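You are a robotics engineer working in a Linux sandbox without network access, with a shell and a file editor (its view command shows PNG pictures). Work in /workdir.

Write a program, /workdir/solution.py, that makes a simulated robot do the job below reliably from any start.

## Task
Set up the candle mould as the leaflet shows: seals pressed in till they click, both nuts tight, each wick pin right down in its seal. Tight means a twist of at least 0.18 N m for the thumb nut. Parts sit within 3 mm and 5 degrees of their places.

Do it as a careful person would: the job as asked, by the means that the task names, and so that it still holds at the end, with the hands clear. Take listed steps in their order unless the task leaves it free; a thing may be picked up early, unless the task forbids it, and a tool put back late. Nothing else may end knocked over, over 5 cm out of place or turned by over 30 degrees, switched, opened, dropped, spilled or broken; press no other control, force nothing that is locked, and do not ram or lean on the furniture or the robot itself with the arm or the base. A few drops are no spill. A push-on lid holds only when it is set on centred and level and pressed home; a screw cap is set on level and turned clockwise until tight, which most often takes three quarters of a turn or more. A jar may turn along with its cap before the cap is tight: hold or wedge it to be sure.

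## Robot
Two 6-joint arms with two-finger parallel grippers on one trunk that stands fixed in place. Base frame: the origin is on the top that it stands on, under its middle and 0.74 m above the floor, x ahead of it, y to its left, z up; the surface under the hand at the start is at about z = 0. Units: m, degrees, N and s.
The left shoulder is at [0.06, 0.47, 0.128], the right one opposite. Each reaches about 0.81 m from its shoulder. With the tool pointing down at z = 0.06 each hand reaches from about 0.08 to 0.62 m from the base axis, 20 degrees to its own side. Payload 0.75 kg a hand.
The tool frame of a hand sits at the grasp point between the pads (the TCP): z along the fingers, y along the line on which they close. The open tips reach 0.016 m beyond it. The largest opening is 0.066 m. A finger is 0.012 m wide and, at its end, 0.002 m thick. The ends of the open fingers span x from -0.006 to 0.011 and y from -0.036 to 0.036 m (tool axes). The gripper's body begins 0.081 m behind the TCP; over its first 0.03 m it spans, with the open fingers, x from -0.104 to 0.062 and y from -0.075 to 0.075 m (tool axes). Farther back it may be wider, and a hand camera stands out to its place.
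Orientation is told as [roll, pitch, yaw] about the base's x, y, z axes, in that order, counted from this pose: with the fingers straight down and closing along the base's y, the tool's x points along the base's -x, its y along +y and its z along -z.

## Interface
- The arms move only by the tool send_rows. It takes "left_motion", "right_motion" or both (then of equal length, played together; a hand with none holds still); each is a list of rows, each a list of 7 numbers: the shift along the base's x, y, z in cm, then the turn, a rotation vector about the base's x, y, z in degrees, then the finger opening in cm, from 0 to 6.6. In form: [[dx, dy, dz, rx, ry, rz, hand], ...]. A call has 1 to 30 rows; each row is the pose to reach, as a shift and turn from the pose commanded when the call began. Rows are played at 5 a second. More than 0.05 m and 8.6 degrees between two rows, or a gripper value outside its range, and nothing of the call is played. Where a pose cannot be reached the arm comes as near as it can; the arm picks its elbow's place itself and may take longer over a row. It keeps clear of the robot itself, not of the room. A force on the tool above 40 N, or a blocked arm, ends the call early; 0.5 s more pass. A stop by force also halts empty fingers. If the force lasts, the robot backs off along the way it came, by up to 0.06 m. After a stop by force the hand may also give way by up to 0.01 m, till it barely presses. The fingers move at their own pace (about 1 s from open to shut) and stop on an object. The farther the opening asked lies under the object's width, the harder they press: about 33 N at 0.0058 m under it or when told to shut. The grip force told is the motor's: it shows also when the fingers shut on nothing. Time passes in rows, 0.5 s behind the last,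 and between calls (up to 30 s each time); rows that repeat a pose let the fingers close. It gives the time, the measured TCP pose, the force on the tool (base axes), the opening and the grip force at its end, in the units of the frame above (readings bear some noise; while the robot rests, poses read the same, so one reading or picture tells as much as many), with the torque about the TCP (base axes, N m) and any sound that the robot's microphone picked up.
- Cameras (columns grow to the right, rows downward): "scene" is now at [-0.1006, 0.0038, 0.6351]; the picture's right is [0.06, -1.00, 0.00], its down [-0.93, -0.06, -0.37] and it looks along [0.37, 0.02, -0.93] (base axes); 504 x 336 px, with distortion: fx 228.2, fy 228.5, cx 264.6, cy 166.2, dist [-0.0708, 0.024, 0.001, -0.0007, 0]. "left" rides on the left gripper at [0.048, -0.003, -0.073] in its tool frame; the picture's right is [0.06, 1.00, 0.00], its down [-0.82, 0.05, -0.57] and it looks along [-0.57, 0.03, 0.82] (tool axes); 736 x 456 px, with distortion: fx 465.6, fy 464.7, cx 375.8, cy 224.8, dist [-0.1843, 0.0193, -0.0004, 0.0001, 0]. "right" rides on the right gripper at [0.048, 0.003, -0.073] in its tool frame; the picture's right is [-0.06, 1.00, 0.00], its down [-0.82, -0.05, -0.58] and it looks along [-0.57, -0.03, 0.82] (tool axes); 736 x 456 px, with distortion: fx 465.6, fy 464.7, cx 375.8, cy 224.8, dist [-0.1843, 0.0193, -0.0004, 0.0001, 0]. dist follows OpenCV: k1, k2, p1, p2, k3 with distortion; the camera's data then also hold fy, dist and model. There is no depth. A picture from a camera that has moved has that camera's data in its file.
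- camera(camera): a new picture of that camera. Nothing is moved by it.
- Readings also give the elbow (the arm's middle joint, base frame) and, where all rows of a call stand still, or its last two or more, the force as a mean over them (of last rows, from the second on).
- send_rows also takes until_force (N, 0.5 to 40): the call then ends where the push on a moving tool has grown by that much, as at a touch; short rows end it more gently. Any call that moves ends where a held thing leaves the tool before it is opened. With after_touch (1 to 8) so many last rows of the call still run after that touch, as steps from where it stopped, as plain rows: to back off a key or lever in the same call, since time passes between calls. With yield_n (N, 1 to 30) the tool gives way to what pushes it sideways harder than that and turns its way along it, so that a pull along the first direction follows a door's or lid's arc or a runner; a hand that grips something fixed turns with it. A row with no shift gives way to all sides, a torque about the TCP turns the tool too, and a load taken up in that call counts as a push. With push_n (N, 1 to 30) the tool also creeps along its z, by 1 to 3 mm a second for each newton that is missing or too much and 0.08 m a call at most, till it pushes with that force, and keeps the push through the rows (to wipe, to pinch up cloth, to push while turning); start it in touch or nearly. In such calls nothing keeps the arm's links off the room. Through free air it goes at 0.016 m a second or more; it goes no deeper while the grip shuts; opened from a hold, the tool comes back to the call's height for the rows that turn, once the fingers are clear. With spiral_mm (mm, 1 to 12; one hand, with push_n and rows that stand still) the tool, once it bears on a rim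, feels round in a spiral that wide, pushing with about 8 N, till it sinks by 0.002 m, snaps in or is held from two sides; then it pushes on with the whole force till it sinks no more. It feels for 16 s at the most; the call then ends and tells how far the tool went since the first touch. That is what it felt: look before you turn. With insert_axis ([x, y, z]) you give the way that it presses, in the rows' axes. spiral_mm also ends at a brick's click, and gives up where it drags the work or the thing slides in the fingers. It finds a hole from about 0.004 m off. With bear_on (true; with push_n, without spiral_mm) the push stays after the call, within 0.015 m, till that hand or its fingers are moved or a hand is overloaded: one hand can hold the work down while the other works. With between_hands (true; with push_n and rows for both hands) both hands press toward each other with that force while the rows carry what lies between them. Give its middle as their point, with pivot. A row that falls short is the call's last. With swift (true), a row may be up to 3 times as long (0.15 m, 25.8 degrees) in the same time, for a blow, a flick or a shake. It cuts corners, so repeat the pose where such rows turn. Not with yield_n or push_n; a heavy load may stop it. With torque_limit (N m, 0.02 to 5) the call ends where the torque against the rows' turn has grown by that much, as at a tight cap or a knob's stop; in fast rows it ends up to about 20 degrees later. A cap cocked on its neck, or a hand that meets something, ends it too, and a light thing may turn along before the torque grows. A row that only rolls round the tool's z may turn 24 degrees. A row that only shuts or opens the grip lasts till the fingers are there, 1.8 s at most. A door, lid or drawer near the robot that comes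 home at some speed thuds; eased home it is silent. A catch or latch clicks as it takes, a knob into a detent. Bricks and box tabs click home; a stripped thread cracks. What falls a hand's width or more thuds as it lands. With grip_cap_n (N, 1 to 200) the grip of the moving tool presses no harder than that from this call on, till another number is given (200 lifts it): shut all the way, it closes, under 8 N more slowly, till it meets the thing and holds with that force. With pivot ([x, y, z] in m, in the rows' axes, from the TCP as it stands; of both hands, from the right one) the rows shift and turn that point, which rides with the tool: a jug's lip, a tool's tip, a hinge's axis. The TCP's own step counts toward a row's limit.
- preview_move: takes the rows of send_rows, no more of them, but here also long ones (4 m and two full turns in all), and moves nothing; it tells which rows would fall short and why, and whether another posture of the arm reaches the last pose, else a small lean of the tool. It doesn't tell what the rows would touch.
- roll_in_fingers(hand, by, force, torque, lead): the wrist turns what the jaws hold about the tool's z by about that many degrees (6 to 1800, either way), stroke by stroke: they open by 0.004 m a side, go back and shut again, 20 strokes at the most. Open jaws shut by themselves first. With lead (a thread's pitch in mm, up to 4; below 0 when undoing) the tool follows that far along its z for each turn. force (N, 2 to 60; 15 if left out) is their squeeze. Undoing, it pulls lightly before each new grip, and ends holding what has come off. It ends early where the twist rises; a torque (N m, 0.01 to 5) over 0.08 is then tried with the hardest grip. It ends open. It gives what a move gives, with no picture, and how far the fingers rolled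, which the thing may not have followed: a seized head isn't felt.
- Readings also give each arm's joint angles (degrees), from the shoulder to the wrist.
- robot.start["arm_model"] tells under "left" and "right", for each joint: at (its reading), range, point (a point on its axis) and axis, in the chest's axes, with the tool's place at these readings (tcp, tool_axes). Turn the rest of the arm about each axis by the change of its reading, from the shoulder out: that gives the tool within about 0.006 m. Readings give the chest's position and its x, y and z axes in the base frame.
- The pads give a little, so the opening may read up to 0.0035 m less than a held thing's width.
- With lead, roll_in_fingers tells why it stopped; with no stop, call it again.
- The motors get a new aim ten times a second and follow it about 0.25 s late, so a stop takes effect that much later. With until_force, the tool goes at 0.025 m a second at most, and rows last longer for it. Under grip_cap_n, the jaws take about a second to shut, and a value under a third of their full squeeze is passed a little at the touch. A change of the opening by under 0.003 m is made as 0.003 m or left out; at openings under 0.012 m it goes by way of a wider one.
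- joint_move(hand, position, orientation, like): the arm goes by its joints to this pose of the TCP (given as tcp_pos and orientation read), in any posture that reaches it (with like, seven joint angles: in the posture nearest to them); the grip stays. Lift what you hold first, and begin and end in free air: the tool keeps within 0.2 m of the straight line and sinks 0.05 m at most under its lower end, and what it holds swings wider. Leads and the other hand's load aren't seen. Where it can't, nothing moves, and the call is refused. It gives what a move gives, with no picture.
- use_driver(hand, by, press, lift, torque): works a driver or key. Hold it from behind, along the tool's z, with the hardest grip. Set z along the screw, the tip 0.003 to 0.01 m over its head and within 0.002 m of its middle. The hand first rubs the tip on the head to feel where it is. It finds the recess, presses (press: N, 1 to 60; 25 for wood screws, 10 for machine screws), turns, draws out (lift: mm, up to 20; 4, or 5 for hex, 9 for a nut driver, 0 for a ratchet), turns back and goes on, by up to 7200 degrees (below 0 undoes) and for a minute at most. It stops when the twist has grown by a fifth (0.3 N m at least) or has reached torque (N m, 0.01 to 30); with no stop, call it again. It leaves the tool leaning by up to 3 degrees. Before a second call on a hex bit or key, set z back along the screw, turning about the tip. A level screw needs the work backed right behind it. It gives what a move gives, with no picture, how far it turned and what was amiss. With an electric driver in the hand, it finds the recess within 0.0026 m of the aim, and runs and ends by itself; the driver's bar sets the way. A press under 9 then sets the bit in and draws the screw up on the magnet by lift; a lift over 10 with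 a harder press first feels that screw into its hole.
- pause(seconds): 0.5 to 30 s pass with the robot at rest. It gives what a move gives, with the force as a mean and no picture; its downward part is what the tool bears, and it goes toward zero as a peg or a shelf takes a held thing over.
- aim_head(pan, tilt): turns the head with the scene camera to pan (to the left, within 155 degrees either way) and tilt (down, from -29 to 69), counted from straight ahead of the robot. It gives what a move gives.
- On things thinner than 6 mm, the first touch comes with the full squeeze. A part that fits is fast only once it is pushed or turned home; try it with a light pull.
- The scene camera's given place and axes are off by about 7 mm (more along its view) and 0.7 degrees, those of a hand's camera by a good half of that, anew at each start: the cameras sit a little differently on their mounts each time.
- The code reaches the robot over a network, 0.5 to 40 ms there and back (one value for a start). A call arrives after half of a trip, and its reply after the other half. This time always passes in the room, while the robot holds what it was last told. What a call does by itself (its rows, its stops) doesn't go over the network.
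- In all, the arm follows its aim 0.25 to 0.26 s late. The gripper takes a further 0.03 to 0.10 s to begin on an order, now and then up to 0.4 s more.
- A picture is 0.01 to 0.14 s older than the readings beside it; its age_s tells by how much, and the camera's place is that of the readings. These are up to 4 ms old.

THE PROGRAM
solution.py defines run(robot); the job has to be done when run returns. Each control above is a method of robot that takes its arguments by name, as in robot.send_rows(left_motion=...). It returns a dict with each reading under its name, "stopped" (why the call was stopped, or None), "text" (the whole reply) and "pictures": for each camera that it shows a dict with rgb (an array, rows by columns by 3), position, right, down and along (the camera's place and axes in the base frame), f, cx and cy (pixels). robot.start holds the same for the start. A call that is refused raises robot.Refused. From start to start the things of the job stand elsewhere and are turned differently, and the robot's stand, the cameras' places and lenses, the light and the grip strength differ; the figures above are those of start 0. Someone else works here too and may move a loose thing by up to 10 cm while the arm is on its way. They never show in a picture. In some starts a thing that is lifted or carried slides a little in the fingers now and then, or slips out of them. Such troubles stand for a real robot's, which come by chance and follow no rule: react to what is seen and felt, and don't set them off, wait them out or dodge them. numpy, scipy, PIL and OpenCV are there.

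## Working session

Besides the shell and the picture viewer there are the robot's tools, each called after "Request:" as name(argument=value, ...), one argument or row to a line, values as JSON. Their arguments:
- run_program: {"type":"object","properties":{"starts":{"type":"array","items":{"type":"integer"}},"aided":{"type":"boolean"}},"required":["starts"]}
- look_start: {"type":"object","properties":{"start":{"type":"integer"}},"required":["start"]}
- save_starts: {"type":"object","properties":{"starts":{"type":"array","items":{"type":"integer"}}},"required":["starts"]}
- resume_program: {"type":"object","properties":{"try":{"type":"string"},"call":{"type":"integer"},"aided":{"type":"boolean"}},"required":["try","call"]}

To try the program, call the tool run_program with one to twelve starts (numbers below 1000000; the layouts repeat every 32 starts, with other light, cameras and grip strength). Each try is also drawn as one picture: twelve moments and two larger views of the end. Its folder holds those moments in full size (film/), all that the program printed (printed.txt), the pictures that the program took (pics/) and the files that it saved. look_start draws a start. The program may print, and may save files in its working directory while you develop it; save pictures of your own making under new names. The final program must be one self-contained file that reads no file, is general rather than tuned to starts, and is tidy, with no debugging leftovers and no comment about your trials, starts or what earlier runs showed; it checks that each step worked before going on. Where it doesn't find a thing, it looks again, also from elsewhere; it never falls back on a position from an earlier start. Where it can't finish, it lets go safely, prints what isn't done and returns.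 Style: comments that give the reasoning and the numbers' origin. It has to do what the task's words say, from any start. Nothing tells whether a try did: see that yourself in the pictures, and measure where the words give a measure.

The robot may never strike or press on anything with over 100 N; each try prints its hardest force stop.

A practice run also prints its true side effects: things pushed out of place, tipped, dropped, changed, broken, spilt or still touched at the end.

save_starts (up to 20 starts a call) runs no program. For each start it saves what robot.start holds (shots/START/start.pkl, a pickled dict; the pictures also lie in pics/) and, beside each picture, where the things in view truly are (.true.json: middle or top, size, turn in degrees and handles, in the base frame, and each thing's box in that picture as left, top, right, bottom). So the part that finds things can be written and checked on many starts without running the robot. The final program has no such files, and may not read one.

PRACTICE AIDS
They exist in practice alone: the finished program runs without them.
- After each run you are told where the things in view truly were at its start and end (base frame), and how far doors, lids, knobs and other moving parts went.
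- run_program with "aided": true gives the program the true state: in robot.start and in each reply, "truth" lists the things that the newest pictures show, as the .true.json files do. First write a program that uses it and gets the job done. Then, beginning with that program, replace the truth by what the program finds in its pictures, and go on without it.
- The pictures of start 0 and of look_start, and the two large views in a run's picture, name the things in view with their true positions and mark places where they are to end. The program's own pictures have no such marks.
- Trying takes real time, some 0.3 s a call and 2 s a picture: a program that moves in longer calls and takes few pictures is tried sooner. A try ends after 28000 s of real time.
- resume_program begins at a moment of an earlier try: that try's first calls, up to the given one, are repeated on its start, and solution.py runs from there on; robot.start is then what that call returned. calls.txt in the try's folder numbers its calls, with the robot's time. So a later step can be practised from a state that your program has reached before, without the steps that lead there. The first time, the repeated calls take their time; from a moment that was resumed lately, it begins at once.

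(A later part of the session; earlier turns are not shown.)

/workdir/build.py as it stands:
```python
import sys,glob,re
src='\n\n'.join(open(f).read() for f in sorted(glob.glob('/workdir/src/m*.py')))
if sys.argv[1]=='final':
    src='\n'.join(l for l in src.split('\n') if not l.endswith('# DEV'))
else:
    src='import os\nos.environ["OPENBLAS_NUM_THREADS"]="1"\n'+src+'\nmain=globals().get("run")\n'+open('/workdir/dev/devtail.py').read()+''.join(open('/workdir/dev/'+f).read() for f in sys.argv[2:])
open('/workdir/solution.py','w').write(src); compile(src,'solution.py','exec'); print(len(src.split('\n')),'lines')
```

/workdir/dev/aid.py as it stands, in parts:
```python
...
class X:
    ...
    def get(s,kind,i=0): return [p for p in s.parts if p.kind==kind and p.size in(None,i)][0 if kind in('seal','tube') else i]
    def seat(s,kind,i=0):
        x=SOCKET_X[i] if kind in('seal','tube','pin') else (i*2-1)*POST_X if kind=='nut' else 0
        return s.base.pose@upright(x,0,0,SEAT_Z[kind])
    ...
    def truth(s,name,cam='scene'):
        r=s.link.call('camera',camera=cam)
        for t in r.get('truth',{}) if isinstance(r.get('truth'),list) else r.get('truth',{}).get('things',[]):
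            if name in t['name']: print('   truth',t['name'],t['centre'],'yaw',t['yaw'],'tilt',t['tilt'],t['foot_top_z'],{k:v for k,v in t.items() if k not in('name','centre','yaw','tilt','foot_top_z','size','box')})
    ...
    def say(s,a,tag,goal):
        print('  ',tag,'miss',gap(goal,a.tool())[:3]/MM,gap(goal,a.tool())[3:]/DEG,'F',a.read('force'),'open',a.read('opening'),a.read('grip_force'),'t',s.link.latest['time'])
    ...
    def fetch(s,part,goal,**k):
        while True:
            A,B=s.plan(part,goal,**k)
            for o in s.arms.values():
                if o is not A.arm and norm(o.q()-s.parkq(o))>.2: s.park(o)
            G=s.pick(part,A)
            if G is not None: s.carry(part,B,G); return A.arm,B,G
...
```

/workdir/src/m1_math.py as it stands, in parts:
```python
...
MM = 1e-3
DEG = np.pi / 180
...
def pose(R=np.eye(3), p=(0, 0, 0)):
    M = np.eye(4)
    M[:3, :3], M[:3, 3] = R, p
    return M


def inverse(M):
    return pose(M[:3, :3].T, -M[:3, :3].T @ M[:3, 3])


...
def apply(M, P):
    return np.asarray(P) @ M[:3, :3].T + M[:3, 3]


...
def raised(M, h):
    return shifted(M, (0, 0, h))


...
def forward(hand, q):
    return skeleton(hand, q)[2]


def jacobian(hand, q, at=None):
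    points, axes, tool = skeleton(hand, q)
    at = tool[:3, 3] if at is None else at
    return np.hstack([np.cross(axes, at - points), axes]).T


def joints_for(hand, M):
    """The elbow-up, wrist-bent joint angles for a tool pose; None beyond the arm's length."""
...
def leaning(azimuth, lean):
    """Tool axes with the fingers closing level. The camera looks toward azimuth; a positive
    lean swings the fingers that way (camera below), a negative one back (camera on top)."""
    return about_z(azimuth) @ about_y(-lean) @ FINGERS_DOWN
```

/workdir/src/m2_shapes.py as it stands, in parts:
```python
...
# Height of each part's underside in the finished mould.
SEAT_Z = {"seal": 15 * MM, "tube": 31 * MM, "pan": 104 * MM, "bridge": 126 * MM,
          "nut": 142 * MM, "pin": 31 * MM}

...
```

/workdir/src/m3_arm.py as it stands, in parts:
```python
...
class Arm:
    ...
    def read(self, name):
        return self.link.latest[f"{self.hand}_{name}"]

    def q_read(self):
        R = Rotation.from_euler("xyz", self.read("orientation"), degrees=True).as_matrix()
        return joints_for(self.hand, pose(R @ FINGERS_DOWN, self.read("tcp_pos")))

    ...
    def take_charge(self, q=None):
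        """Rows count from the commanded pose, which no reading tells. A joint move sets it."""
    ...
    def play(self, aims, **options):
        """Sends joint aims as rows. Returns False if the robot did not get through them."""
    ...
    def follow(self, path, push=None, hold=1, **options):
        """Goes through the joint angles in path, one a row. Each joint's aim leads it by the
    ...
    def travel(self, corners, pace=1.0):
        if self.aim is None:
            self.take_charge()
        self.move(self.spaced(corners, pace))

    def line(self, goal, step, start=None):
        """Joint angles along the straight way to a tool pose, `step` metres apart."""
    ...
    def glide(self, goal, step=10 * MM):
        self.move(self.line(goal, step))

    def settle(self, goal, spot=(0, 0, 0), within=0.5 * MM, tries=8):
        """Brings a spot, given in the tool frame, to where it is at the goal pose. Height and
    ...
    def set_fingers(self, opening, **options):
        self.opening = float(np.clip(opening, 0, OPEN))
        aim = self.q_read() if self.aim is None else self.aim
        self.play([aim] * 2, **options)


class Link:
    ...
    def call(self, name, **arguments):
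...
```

Request:
resume_program(
  try="runs/014_start3",
  call=211,
  aided=true,
)

```text
start 3: the program ran to its end; ended at 317 s after 62 calls; force stops 0; side effects: none; picture: runs/015_start3/film.png
truly, at the start (base frame, m): small mould tube middle [0.186, -0.037, 0.038], turned 42.0 degrees; medium mould tube middle [0.362, 0.322, 0.038], turned -71.0 degrees; large mould tube middle [0.504, 0.338, 0.038], turned -180.0 degrees; pouring pan middle [0.093, -0.201, 0.011], turned -63.0 degrees; wick bridge middle [0.332, -0.279, 0.008], turned -75.0 degrees; wick pin middle [0.436, 0.284, 0.072], turned -90.0 degrees; wick pin middle [0.436, 0.24, 0.072], turned -90.0 degrees; wick pin middle [0.436, 0.194, 0.072], turned -90.0 degrees; small seal middle [0.366, 0.173, 0.014], turned -88.0 degrees; medium seal middle [0.278, 0.397, 0.014], turned 4.0 degrees; large seal middle [0.257, 0.154, 0.014], turned 137.0 degrees; thumb nut middle [0.432, -0.175, 0.008], turned 72.0 degrees; thumb nut middle [0.407, -0.365, 0.008], turned -162.0 degrees; mould base middle [0.305, -0.03, 0.076], turned -90.0 degrees; mould leaflet middle [0.604, 0.032, 0.133], turned -89.0 degrees
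truly, at the end (base frame, m): small mould tube middle [0.305, 0.026, 0.069], turned -36.0 degrees; medium mould tube middle [0.305, -0.023, 0.069], turned -128.0 degrees; large mould tube middle [0.305, -0.08, 0.069], turned 165.0 degrees; pouring pan middle [0.305, -0.03, 0.112], turned -90.0 degrees; wick bridge middle [0.305, -0.03, 0.131], turned -90.0 degrees; wick pin middle [0.436, 0.284, 0.072], turned -90.0 degrees; wick pin middle [0.436, 0.24, 0.072], turned -90.0 degrees; wick pin middle [0.436, 0.194, 0.072], turned -90.0 degrees; small seal middle [0.305, 0.026, 0.029], turned -130.0 degrees; medium seal middle [0.305, -0.023, 0.029], turned -40.0 degrees; large seal middle [0.305, -0.08, 0.029], turned 150.0 degrees; thumb nut middle [0.432, -0.175, 0.008], turned 72.0 degrees; thumb nut middle [0.407, -0.365, 0.008], turned -162.0 degrees; grooved post middle [0.255, -0.561, 0.055], turned 90.0 degrees; grooved post middle [0.255, -0.607, 0.055], turned 90.0 degrees; amber pane middle [0.385, -0.56, 0.044], turned 0.0 degrees
no watch
   above miss [-0.83  0.64  0.71] [-0.22  0.13  0.05] F [-1.2, -0.1, -8.8] open 0.0578 32.8 t 265.1
   truth pouring pan [0.304, -0.029, 0.169] yaw -90.0 tilt 0 [0.157, 0.18] {}
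   z 148 miss [ 0.35  0.11 -2.89] [-0.43  0.13  0.22] F [0.4, 0.3, 3.4] open 0.0578 33.3 t 266.9
   z 140 miss [-0.05 -0.61 -3.25] [-0.31 -0.05  0.02] F [11.0, 15.0, -1.0] open 0.0578 32.6 t 268.2
   z 132 miss [ 0.05 -0.62 -3.73] [-0.4  -0.14  0.13] F [0.9, 0.1, 2.5] open 0.0578 33.0 t 269.5
   z 124 miss [-0.04 -0.76 -4.26] [-0.61  0.14  0.18] F [0.0, 0.7, 3.0] open 0.0578 33.0 t 270.9
   z 116 miss [ 0.06 -0.33 -1.02] [-0.29 -0.22  0.09] F [8.9, 11.5, -1.3] open 0.0578 33.0 t 272.0
   z 108 miss [ 0.08 -0.46 -2.62] [-0.79  0.05  0.13] F [-0.3, 0.6, 1.9] open 0.0578 33.3 t 273.5
   z 100 miss [-0.15 -0.47  0.07] [-0.19 -0.02  0.06] F [7.8, 11.8, -2.3] open 0.0578 32.4 t 274.8
   truth pouring pan [0.305, -0.03, 0.112] yaw -90.0 tilt 0 [0.101, 0.124] {}
   truth pouring pan [0.305, -0.03, 0.112] yaw -90.0 tilt 0 [0.101, 0.123] {}
   truth mould base [0.305, -0.03, 0.076] yaw -90.0 tilt 0 [0.0, 0.152] {}
plan bridge right lean 0 cost 1.8 [ 35.   9. 122.   0.  50. -70.] [ 61.  31.  60.   0.  89. -29.]
   at grip miss [0.34 0.32 0.29] [-0.14  0.18 -0.11] F [-0.4, 0.2, -8.4] open 0.0338 0.1 t 285.6
   shut miss [0.34 0.43 0.7 ] [-0.12  0.08 -0.11] F [-0.1, 0.0, -1.2] open 0.0174 32.7 t 286.9
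   lifted miss [-1.24  0.81 -0.89] [-0.04 -0.07 -0.16] F [1.0, 1.0, -9.7] open 0.0174 32.8 t 288.7
no watch
   above miss [0.96 0.37 3.47] [ 0.66 -0.25 -0.01] F [5.8, 9.6, -0.1] open 0.0174 32.9 t 302.4
   truth wick bridge [0.306, -0.03, 0.168] yaw -90.0 tilt 1 [0.158, 0.177] {}
   z 148 miss [-0.14  0.11  0.67] [ 0.15 -0.08  0.05] F [1.2, 2.8, 4.2] open 0.0174 33.4 t 304.4
   z 140 miss [-0.26  0.38 -1.52] [-0.05 -0.09  0.12] F [2.1, 5.8, 4.7] open 0.0174 33.2 t 306.1
   z 132 miss [-0.36  0.05  2.37] [ 0.15 -0.08  0.16] F [10.9, 20.0, 4.5] open 0.0174 33.1 t 307.6
   z 124 miss [-0.09  0.21  1.14] [0.15 0.12 0.02] F [0.7, 2.8, 4.7] open 0.0174 33.0 t 309.6
   truth wick bridge [0.305, -0.031, 0.134] yaw -90.0 tilt 0 [0.125, 0.142] {}
   truth wick bridge [0.305, -0.03, 0.131] yaw -90.0 tilt 0 [0.123, 0.139] {}
   truth mould base [0.305, -0.03, 0.076] yaw -90.0 tilt 0 [0.0, 0.152] {}
real 146 cpu 3 calls 63
```

```bash
cd /workdir; tail -2 runs/015_start3/calls.txt; sed -i 's/"pan": 104 \* MM, "bridge": 126 \* MM/"pan": 101 * MM, "bridge": 123 * MM/; s/"nut": 142 \* MM, "pin": 31 \* MM/"nut": 139 * MM, "pin": 28 * MM/' src/m2_shapes.py
cat > dev/x6.py <<'E'
def main(robot):
    if 'left_tcp_pos' not in robot.start: robot.start=robot.pause(seconds=.5)
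    x=X(robot)
    for i in(0,1,2):
        for k in('seal','tube'): x.get(k,i).pose=x.seat(k,i)
    for k in('pan','bridge'): x.get(k).pose=x.seat(k)
    for a in x.arms.values(): a.opening=a.read('opening'); a.take_charge()
    part=x.get('nut',1); a,B,G=x.fetch(part,x.seat('nut',1)); tip=apply(inverse(G),(0,0,0))
    M=raised(B.tool,17*MM); a.glide(M,4*MM); a.settle(M,tip,.4*MM); x.say(a,'above',B.tool); x.truth('thumb',a.hand)
    M=raised(B.tool,9*MM); a.follow(a.line(M,2*MM)); x.say(a,'down',B.tool); x.truth('thumb',a.hand)
    q=a.q(); t=jacobian(a.hand,q)[:3].T@[0,0,-2]; a.follow([q]*2,[t]*2); x.say(a,'press',B.tool); x.truth('thumb',a.hand)
    for by in(180,360,720,1800):
        r=x.link.call('roll_in_fingers',hand=a.hand,by=by,force=15,torque=.25,lead=1.25); x.say(a,'rolled',B.tool); x.truth('thumb',a.hand)
    print(r['text'])
E
python3 build.py dev aid.py x6.py
```

```text
272 312.8 s camera
273 316.6 s send_rows
798 lines
```

Request:
resume_program(
  try="runs/015_start3",
  call=273,
  aided=true,
)

```text
start 3: the program ran to its end; ended at 529 s after 30 calls; force stops 0; side effects: none; picture: runs/016_start3/film.png
truly, at the start (base frame, m): small mould tube middle [0.186, -0.037, 0.038], turned 42.0 degrees; medium mould tube middle [0.362, 0.322, 0.038], turned -71.0 degrees; large mould tube middle [0.504, 0.338, 0.038], turned -180.0 degrees; pouring pan middle [0.093, -0.201, 0.011], turned -63.0 degrees; wick bridge middle [0.332, -0.279, 0.008], turned -75.0 degrees; wick pin middle [0.436, 0.284, 0.072], turned -90.0 degrees; wick pin middle [0.436, 0.24, 0.072], turned -90.0 degrees; wick pin middle [0.436, 0.194, 0.072], turned -90.0 degrees; small seal middle [0.366, 0.173, 0.014], turned -88.0 degrees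; medium seal middle [0.278, 0.397, 0.014], turned 4.0 degrees; large seal middle [0.257, 0.154, 0.014], turned 137.0 degrees; thumb nut middle [0.432, -0.175, 0.008], turned 72.0 degrees; thumb nut middle [0.407, -0.365, 0.008], turned -162.0 degrees; mould base middle [0.305, -0.03, 0.076], turned -90.0 degrees; mould leaflet middle [0.604, 0.032, 0.133], turned -89.0 degrees
truly, at the end (base frame, m): small mould tube middle [0.305, 0.026, 0.069], turned -36.0 degrees; medium mould tube middle [0.305, -0.023, 0.069], turned -128.0 degrees; large mould tube middle [0.305, -0.08, 0.069], turned 165.0 degrees; pouring pan middle [0.305, -0.03, 0.112], turned -90.0 degrees; wick bridge middle [0.305, -0.031, 0.131], turned -90.0 degrees; wick pin middle [0.436, 0.284, 0.072], turned -90.0 degrees; wick pin middle [0.436, 0.24, 0.072], turned -90.0 degrees; wick pin middle [0.436, 0.194, 0.072], turned -90.0 degrees; small seal middle [0.305, 0.026, 0.029], turned -130.0 degrees; medium seal middle [0.305, -0.023, 0.029], turned -40.0 degrees; large seal middle [0.305, -0.08, 0.029], turned 150.0 degrees; thumb nut middle [0.432, -0.175, 0.008], turned 72.0 degrees; thumb nut middle [0.305, -0.128, 0.151], turned -66.0 degrees; mould base middle [0.305, -0.03, 0.076], turned -90.0 degrees; mould leaflet middle [0.604, 0.032, 0.133], turned -89.0 degrees; grooved post middle [0.255, -0.561, 0.055], turned 90.0 degrees
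thumb nut [0.432, -0.175, 0.008] yaw 72.0 tilt 0 [0.0, 0.016] {}
   truth thumb nut [0.305, -0.128, 0.156] yaw -101.0 tilt 1 [0.148, 0.164] {}
   press miss [ 0.47 -0.73  7.56] [-0.08 -0.14 -0.26] F [-3.9, -7.1, 1.6] open 0.0269 33.5 t 338.5
   truth thumb nut [0.432, -0.175, 0.008] yaw 72.0 tilt 0 [0.0, 0.016] {}
   truth thumb nut [0.305, -0.128, 0.155] yaw -101.0 tilt 0 [0.147, 0.163] {}
  [23] roll_in_fingers {'fingers rolled': 180.0, 'strokes': 2}
   rolled miss [-0.81 -1.35  6.63] [  -0.52   -2.18 -179.97] F [-4.5, -6.4, -2.4] open 0.0422 0.0 t 346.4
   truth thumb nut [0.432, -0.175, 0.008] yaw 72.0 tilt 0 [0.0, 0.016] {}
   truth thumb nut [0.305, -0.128, 0.154] yaw 80.0 tilt 0 [0.146, 0.162] {}
  [25] roll_in_fingers {'fingers rolled': 360.0, 'strokes': 4}
   rolled miss [ 0.78 -1.55  6.32] [  -0.68   -2.13 -177.57] F [1.3, 0.5, 0.0] open 0.0424 0.0 t 384.9
   truth thumb nut [0.432, -0.175, 0.008] yaw 72.0 tilt 0 [0.0, 0.016] {}
   truth thumb nut [0.305, -0.128, 0.153] yaw 81.0 tilt 0 [0.145, 0.161] {}
  [27] roll_in_fingers {'fingers rolled': 296.0, 'strokes': 4}
   rolled miss [ 0.22 -1.95  0.38] [  -1.77   -0.69 -176.3 ] F [1.7, 1.0, 0.6] open 0.066 0.0 t 459.7
   truth thumb nut [0.432, -0.175, 0.008] yaw 72.0 tilt 0 [0.0, 0.016] {}
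   truth thumb nut [0.305, -0.128, 0.152] yaw 147.0 tilt 0 [0.144, 0.16] {}
  [29] roll_in_fingers {'fingers rolled': 214.0, 'strokes': 4}
   rolled miss [-0.31 -1.78 -1.85] [  -1.83    0.21 -175.96] F [0.3, -0.8, 1.5] open 0.066 0.2 t 528.7
   truth thumb nut [0.432, -0.175, 0.008] yaw 72.0 tilt 0 [0.0, 0.016] {}
   truth thumb nut [0.305, -0.128, 0.151] yaw -66.0 tilt 0 [0.143, 0.159] {}
time: 528.7
left_tcp_pos: [0.2962, 0.469, 0.3232]
left_orientation: [0.2, 0.2, -4.7]
left_force: [-0.8, -0.9, -0.3]
left_mean force: [-0.05, 0.12, -0.03]
left_torque: [-0.02, 0.0, -0.01]
left_opening: 0.0549
left_grip_force: 0.2
left_joint angles: [0.4, -20.3, 0.0, 92.2, -0.2, 108.3, -4.4]
left_elbow: [0.0119, 0.4699, 0.4301]
right_tcp_pos: [0.3032, -0.1303, 0.1608]
right_orientation: [-3.3, 1.2, -95.6]
right_force: [0.3, -0.8, 1.5]
right_mean force: [-0.21, -0.7, 1.51]
right_torque: [0.16, -0.28, 0.0]
right_opening: 0.066
right_grip_force: 0.2
right_joint angles: [52.8, 12.7, 0.0, 86.4, 3.4, 81.6, 147.8]
right_elbow: [0.1349, -0.3711, 0.4079]
chest position: [0.0, 0.0001, 0.1278]
chest axes: [[1.0, 0.0, 0.0], [0.0, 1.0, 0.0], [0.0, 0.0, 1.0]]
head pan, tilt: [0.0, 57.9]
fingers rolled: 214.0
strokes: 4
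real 354 cpu 2 calls 31
```

```bash
cd /workdir; tail -1 runs/016_start3/calls.txt; head -12 runs/016_start3/printed.txt | cut -c1-140
cat > dev/x7.py <<'E'
def main(robot):
    if 'left_tcp_pos' not in robot.start: robot.start=robot.pause(seconds=.5)
    x=X(robot); a=x.arms['right']; a.opening=.04; a.take_charge()
    S=x.seat('nut',1); z=.143
    def over(c,z):
        M=pose(leaning(0,0),(S[0,3],S[1,3],z+.0115+.010)); q=joints_for('right',M); q[5]=c; return q
    def tz(): return a.read('torque')[2]
    for stroke in range(7):
        q=over(-155*DEG,z); a.opening=.036; a.travel([a.q(),q]) if stroke==0 else a.play([a.aim+np.r_[0,0,0,0,0,-22*DEG*k] for k in range(1,8)]) and a.play([a.aim+np.r_[0,0,0,0,0,-22*DEG*k] for k in range(1,8)])
        a.settle(forward('right',q),(0,0,.01),.7*MM); a.set_fingers(0); x.say(a,'shut',forward('right',q))
        ok=True
        for half in (0,1):
            ok=a.play([a.aim+np.r_[0,0,0,0,0,22*DEG*k] for k in range(1,8)],torque_limit=.1)
            print('   roll',a.q()[5]/DEG,'tz',a.read('torque'),a.read('opening'),x.link.latest['time'],x.link.latest['stopped'])
            if not ok: break
        x.truth('thumb',a.hand)
        if not ok: break
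        z-=1.25*MM*308/360; a.set_fingers(.036)
    a.aim=a.q_read()
    for k in range(30):
        if a.q()[5]>165*DEG: break
        ok=a.play([a.aim+np.r_[0,0,0,0,0,3*DEG]]*2); print('   step %.1f'%(a.q()[5]/DEG),'tz',a.read('torque'),x.link.latest['stopped'])
        if k%6==5: x.truth('thumb',a.hand)
        if not ok or 'heard' in x.link.latest: break
E
python3 build.py dev aid.py x7.py
```

```text
303 528.8 s camera
plan nut right lean 0 cost 1.7 [ 17.  14. 114.   0.  52.  -1.] [ 55.  13.  86.   0.  81. -25.]
   at grip miss [ 0.07 -0.23 -0.65] [-0.17  0.28 -0.2 ] F [9.9, 2.3, -5.0] open 0.0444 0.0 t 324.8
   shut miss [-1.42 -0.75  0.05] [-0.17  0.29 -0.1 ] F [10.4, 1.8, 0.0] open 0.0269 32.8 t 326.1
   lifted miss [-0.7  -1.26 -1.56] [-0.02  0.25 -0.25] F [0.5, 0.0, -7.3] open 0.0269 32.9 t 327.9
   above miss [ 0.3  -0.12 16.43] [-0.06  0.06 -0.12] F [0.4, -0.3, -4.5] open 0.0269 33.5 t 335.8
   truth thumb nut [0.432, -0.175, 0.008] yaw 72.0 tilt 0 [0.0, 0.016] {}
   truth thumb nut [0.305, -0.127, 0.163] yaw -101.0 tilt 0 [0.155, 0.171] {}
   down miss [ 0.57 -0.42  9.16] [ 0.02 -0.15 -0.16] F [1.5, 1.1, 4.7] open 0.0269 33.9 t 337.4
   truth thumb nut [0.432, -0.175, 0.008] yaw 72.0 tilt 0 [0.0, 0.016] {}
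   truth thumb nut [0.305, -0.128, 0.156] yaw -101.0 tilt 1 [0.148, 0.164] {}
   press miss [ 0.47 -0.73  7.56] [-0.08 -0.14 -0.26] F [-3.9, -7.1, 1.6] open 0.0269 33.5 t 338.5
   truth thumb nut [0.432, -0.175, 0.008] yaw 72.0 tilt 0 [0.0, 0.016] {}
808 lines
```

Request:
resume_program(
  try="runs/016_start3",
  call=302,
  aided=true,
)

```text
start 3: the program ran to its end; ended at 621 s after 77 calls; force stops 0; side effects: mould nut is still touched; picture: runs/017_start3/film.png
truly, at the start (base frame, m): small mould tube middle [0.186, -0.037, 0.038], turned 42.0 degrees; medium mould tube middle [0.362, 0.322, 0.038], turned -71.0 degrees; large mould tube middle [0.504, 0.338, 0.038], turned -180.0 degrees; pouring pan middle [0.093, -0.201, 0.011], turned -63.0 degrees; wick bridge middle [0.332, -0.279, 0.008], turned -75.0 degrees; wick pin middle [0.436, 0.284, 0.072], turned -90.0 degrees; wick pin middle [0.436, 0.24, 0.072], turned -90.0 degrees; wick pin middle [0.436, 0.194, 0.072], turned -90.0 degrees; small seal middle [0.366, 0.173, 0.014], turned -88.0 degrees; medium seal middle [0.278, 0.397, 0.014], turned 4.0 degrees; large seal middle [0.257, 0.154, 0.014], turned 137.0 degrees; thumb nut middle [0.432, -0.175, 0.008], turned 72.0 degrees; thumb nut middle [0.407, -0.365, 0.008], turned -162.0 degrees; mould base middle [0.305, -0.03, 0.076], turned -90.0 degrees; mould leaflet middle [0.604, 0.032, 0.133], turned -89.0 degrees
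truly, at the end (base frame, m): small mould tube middle [0.308, 0.026, 0.07], turned -35.0 degrees; medium mould tube middle [0.309, -0.023, 0.07], turned -128.0 degrees; large mould tube middle [0.309, -0.08, 0.07], turned 166.0 degrees; pouring pan middle [0.311, -0.029, 0.114], turned -90.0 degrees; wick bridge middle [0.312, -0.03, 0.133], turned -90.0 degrees; wick pin middle [0.436, 0.284, 0.072], turned -90.0 degrees; wick pin middle [0.436, 0.24, 0.072], turned -90.0 degrees; wick pin middle [0.436, 0.194, 0.072], turned -90.0 degrees; small seal middle [0.307, 0.026, 0.03], turned -130.0 degrees; medium seal middle [0.307, -0.023, 0.03], turned -40.0 degrees; large seal middle [0.307, -0.08, 0.03], turned 150.0 degrees; thumb nut middle [0.432, -0.175, 0.008], turned 72.0 degrees; thumb nut middle [0.313, -0.128, 0.148], turned 91.0 degrees; mould base middle [0.309, -0.03, 0.077], turned -90.0 degrees; mould leaflet middle [0.604, 0.032, 0.133], turned -89.0 degrees; grooved post middle [0.255, -0.561, 0.055], turned 90.0 degrees
sked; the commanded pose is now the measured one', 'stopped in row 5 (right hand)': 'the torque grew by the amount asked; the commanded pose is now the measured one'}
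   roll -81.08112412482417 tz [-0.27, -0.07, -0.04] 0.0268 593.5 stopped in row 5 (right hand): the torque grew by the amount asked; the commanded pose is now the measured one
   truth thumb nut [0.432, -0.175, 0.008] yaw 72.0 tilt 0 [0.0, 0.016] {}
   truth thumb nut [0.304, -0.128, 0.147] yaw 102.0 tilt 0 [0.139, 0.155] {}
   step -79.1 tz [0.02, -0.09, 0.1] None
   step -75.9 tz [0.17, -0.25, 0.09] None
   step -73.0 tz [0.08, 0.22, 0.08] None
   step -70.2 tz [0.15, -0.19, 0.09] None
   step -68.5 tz [-0.06, 0.21, 0.39] None
   step -64.4 tz [0.08, -0.08, 0.14] None
   truth thumb nut [0.432, -0.175, 0.008] yaw 72.0 tilt 0 [0.0, 0.016] {}
   truth thumb nut [0.304, -0.128, 0.146] yaw 91.0 tilt 0 [0.138, 0.154] {}
   step -61.5 tz [0.22, 0.07, 0.17] None
   step -58.9 tz [0.07, -0.25, 0.26] None
   step -56.4 tz [0.15, 0.11, 0.36] None
   step -53.7 tz [0.07, 0.08, 0.39] None
   step -49.0 tz [0.05, -0.01, 0.13] None
   step -47.0 tz [0.23, 0.05, 0.26] None
   truth thumb nut [0.432, -0.175, 0.008] yaw 72.0 tilt 0 [0.0, 0.016] {}
   truth thumb nut [0.305, -0.128, 0.146] yaw 91.0 tilt 0 [0.138, 0.154] {}
   step -42.8 tz [0.1, -0.08, 0.08] None
   step -40.1 tz [0.27, 0.19, 0.16] None
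   step -37.6 tz [0.25, 0.16, 0.26] None
   step -34.2 tz [0.14, 0.2, 0.26] None
   step -33.0 tz [-0.35, 0.32, 0.44] None
   step -30.1 tz [-0.47, 0.27, 0.55] None
   truth thumb nut [0.432, -0.175, 0.008] yaw 72.0 tilt 0 [0.0, 0.016] {}
   truth thumb nut [0.306, -0.128, 0.146] yaw 91.0 tilt 0 [0.138, 0.154] {}
   step -27.9 tz [-0.4, 0.1, 0.66] None
   step -25.3 tz [-0.18, 0.38, 0.72] None
   step -22.7 tz [0.18, -0.14, 0.77] None
   step -16.0 tz [0.05, -0.1, 0.16] None
   step -13.4 tz [0.18, 0.15, 0.22] None
   step -10.2 tz [0.23, 0.15, 0.25] None
   truth thumb nut [0.432, -0.175, 0.008] yaw 72.0 tilt 0 [0.0, 0.016] {}
   truth thumb nut [0.308, -0.128, 0.147] yaw 91.0 tilt 1 [0.139, 0.155] {}
   step -9.8 tz [0.37, 0.07, 0.62] None
   step -8.2 tz [0.42, 0.11, 0.87] None
   step -0.9 tz [0.13, 0.03, 0.19] None
   step 2.2 tz [-0.28, 0.01, 0.19] None
   step 4.5 tz [-0.08, 0.24, 0.24] None
   step 6.0 tz [0.22, -0.12, 0.55] None
   truth thumb nut [0.432, -0.175, 0.008] yaw 72.0 tilt 0 [0.0, 0.016] {}
   truth thumb nut [0.313, -0.128, 0.148] yaw 91.0 tilt 3 [0.139, 0.157] {}
real 207 cpu 2 calls 78
```

```bash
cd /workdir; grep -v '0.432, -0.175' runs/017_start3/printed.txt | cut -c1-140 | head -40
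```

```text
   shut miss [ 0.59 -1.07 -2.13] [-0.04  0.12 -0.12] F [-0.3, -1.3, 6.2] open 0.0269 33.0 t 542.7
   roll -1.834136795607284 tz [-0.15, 0.33, 0.04] 0.0269 545.0 None
   roll 152.47205230797383 tz [0.22, 0.08, 0.02] 0.0268 547.1 None
   truth thumb nut [0.305, -0.128, 0.15] yaw -13.0 tilt 0 [0.142, 0.158] {}
   shut miss [ 0.8  -0.86  0.15] [-0.08 -0.02  0.18] F [4.5, 7.7, -0.1] open 0.0263 33.5 t 554.1
   roll -1.953073321514933 tz [-0.07, 0.06, 0.03] 0.0262 556.8 None
   roll 152.01872359346777 tz [0.01, 0.05, 0.09] 0.0262 558.8 None
   truth thumb nut [0.305, -0.128, 0.149] yaw 39.0 tilt 0 [0.141, 0.157] {}
   shut miss [ 0.29 -1.07 -0.08] [ 0.01  0.03 -0.01] F [1.4, 1.4, 6.2] open 0.0263 32.3 t 565.8
   roll -1.5066233505748117 tz [0.02, 0.19, 0.03] 0.0263 568.1 None
   roll 152.76080882095067 tz [0.22, -0.08, 0.04] 0.0263 570.6 None
   truth thumb nut [0.305, -0.128, 0.148] yaw 93.0 tilt 0 [0.14, 0.156] {}
   shut miss [ 0.58 -0.76 -1.11] [-0.26  0.1  -0.21] F [3.4, 4.2, -0.4] open 0.0268 33.6 t 577.6
   roll -1.7020093740269253 tz [0.29, -0.25, 0.02] 0.0268 580.0 None
   roll 152.03457999483305 tz [0.21, 0.0, 0.07] 0.0263 582.7 None
   truth thumb nut [0.304, -0.128, 0.147] yaw 154.0 tilt 0 [0.139, 0.155] {}
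   shut miss [ 0.08 -0.87 -0.44] [-0.12  0.07 -0.2 ] F [0.9, -0.3, -2.3] open 0.0268 33.3 t 591.5
  [41] send_rows {'stopped': 'stopped in row 5 (right hand): the torque grew by the amount asked; the commanded pose is now the measured one
   roll -81.08112412482417 tz [-0.27, -0.07, -0.04] 0.0268 593.5 stopped in row 5 (right hand): the torque grew by the amount asked; the com
   truth thumb nut [0.304, -0.128, 0.147] yaw 102.0 tilt 0 [0.139, 0.155] {}
   step -79.1 tz [0.02, -0.09, 0.1] None
   step -75.9 tz [0.17, -0.25, 0.09] None
   step -73.0 tz [0.08, 0.22, 0.08] None
   step -70.2 tz [0.15, -0.19, 0.09] None
   step -68.5 tz [-0.06, 0.21, 0.39] None
   step -64.4 tz [0.08, -0.08, 0.14] None
   truth thumb nut [0.304, -0.128, 0.146] yaw 91.0 tilt 0 [0.138, 0.154] {}
   step -61.5 tz [0.22, 0.07, 0.17] None
   step -58.9 tz [0.07, -0.25, 0.26] None
   step -56.4 tz [0.15, 0.11, 0.36] None
   step -53.7 tz [0.07, 0.08, 0.39] None
   step -49.0 tz [0.05, -0.01, 0.13] None
   step -47.0 tz [0.23, 0.05, 0.26] None
   truth thumb nut [0.305, -0.128, 0.146] yaw 91.0 tilt 0 [0.138, 0.154] {}
   step -42.8 tz [0.1, -0.08, 0.08] None
   step -40.1 tz [0.27, 0.19, 0.16] None
   step -37.6 tz [0.25, 0.16, 0.26] None
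   step -34.2 tz [0.14, 0.2, 0.26] None
   step -33.0 tz [-0.35, 0.32, 0.44] None
   step -30.1 tz [-0.47, 0.27, 0.55] None
```

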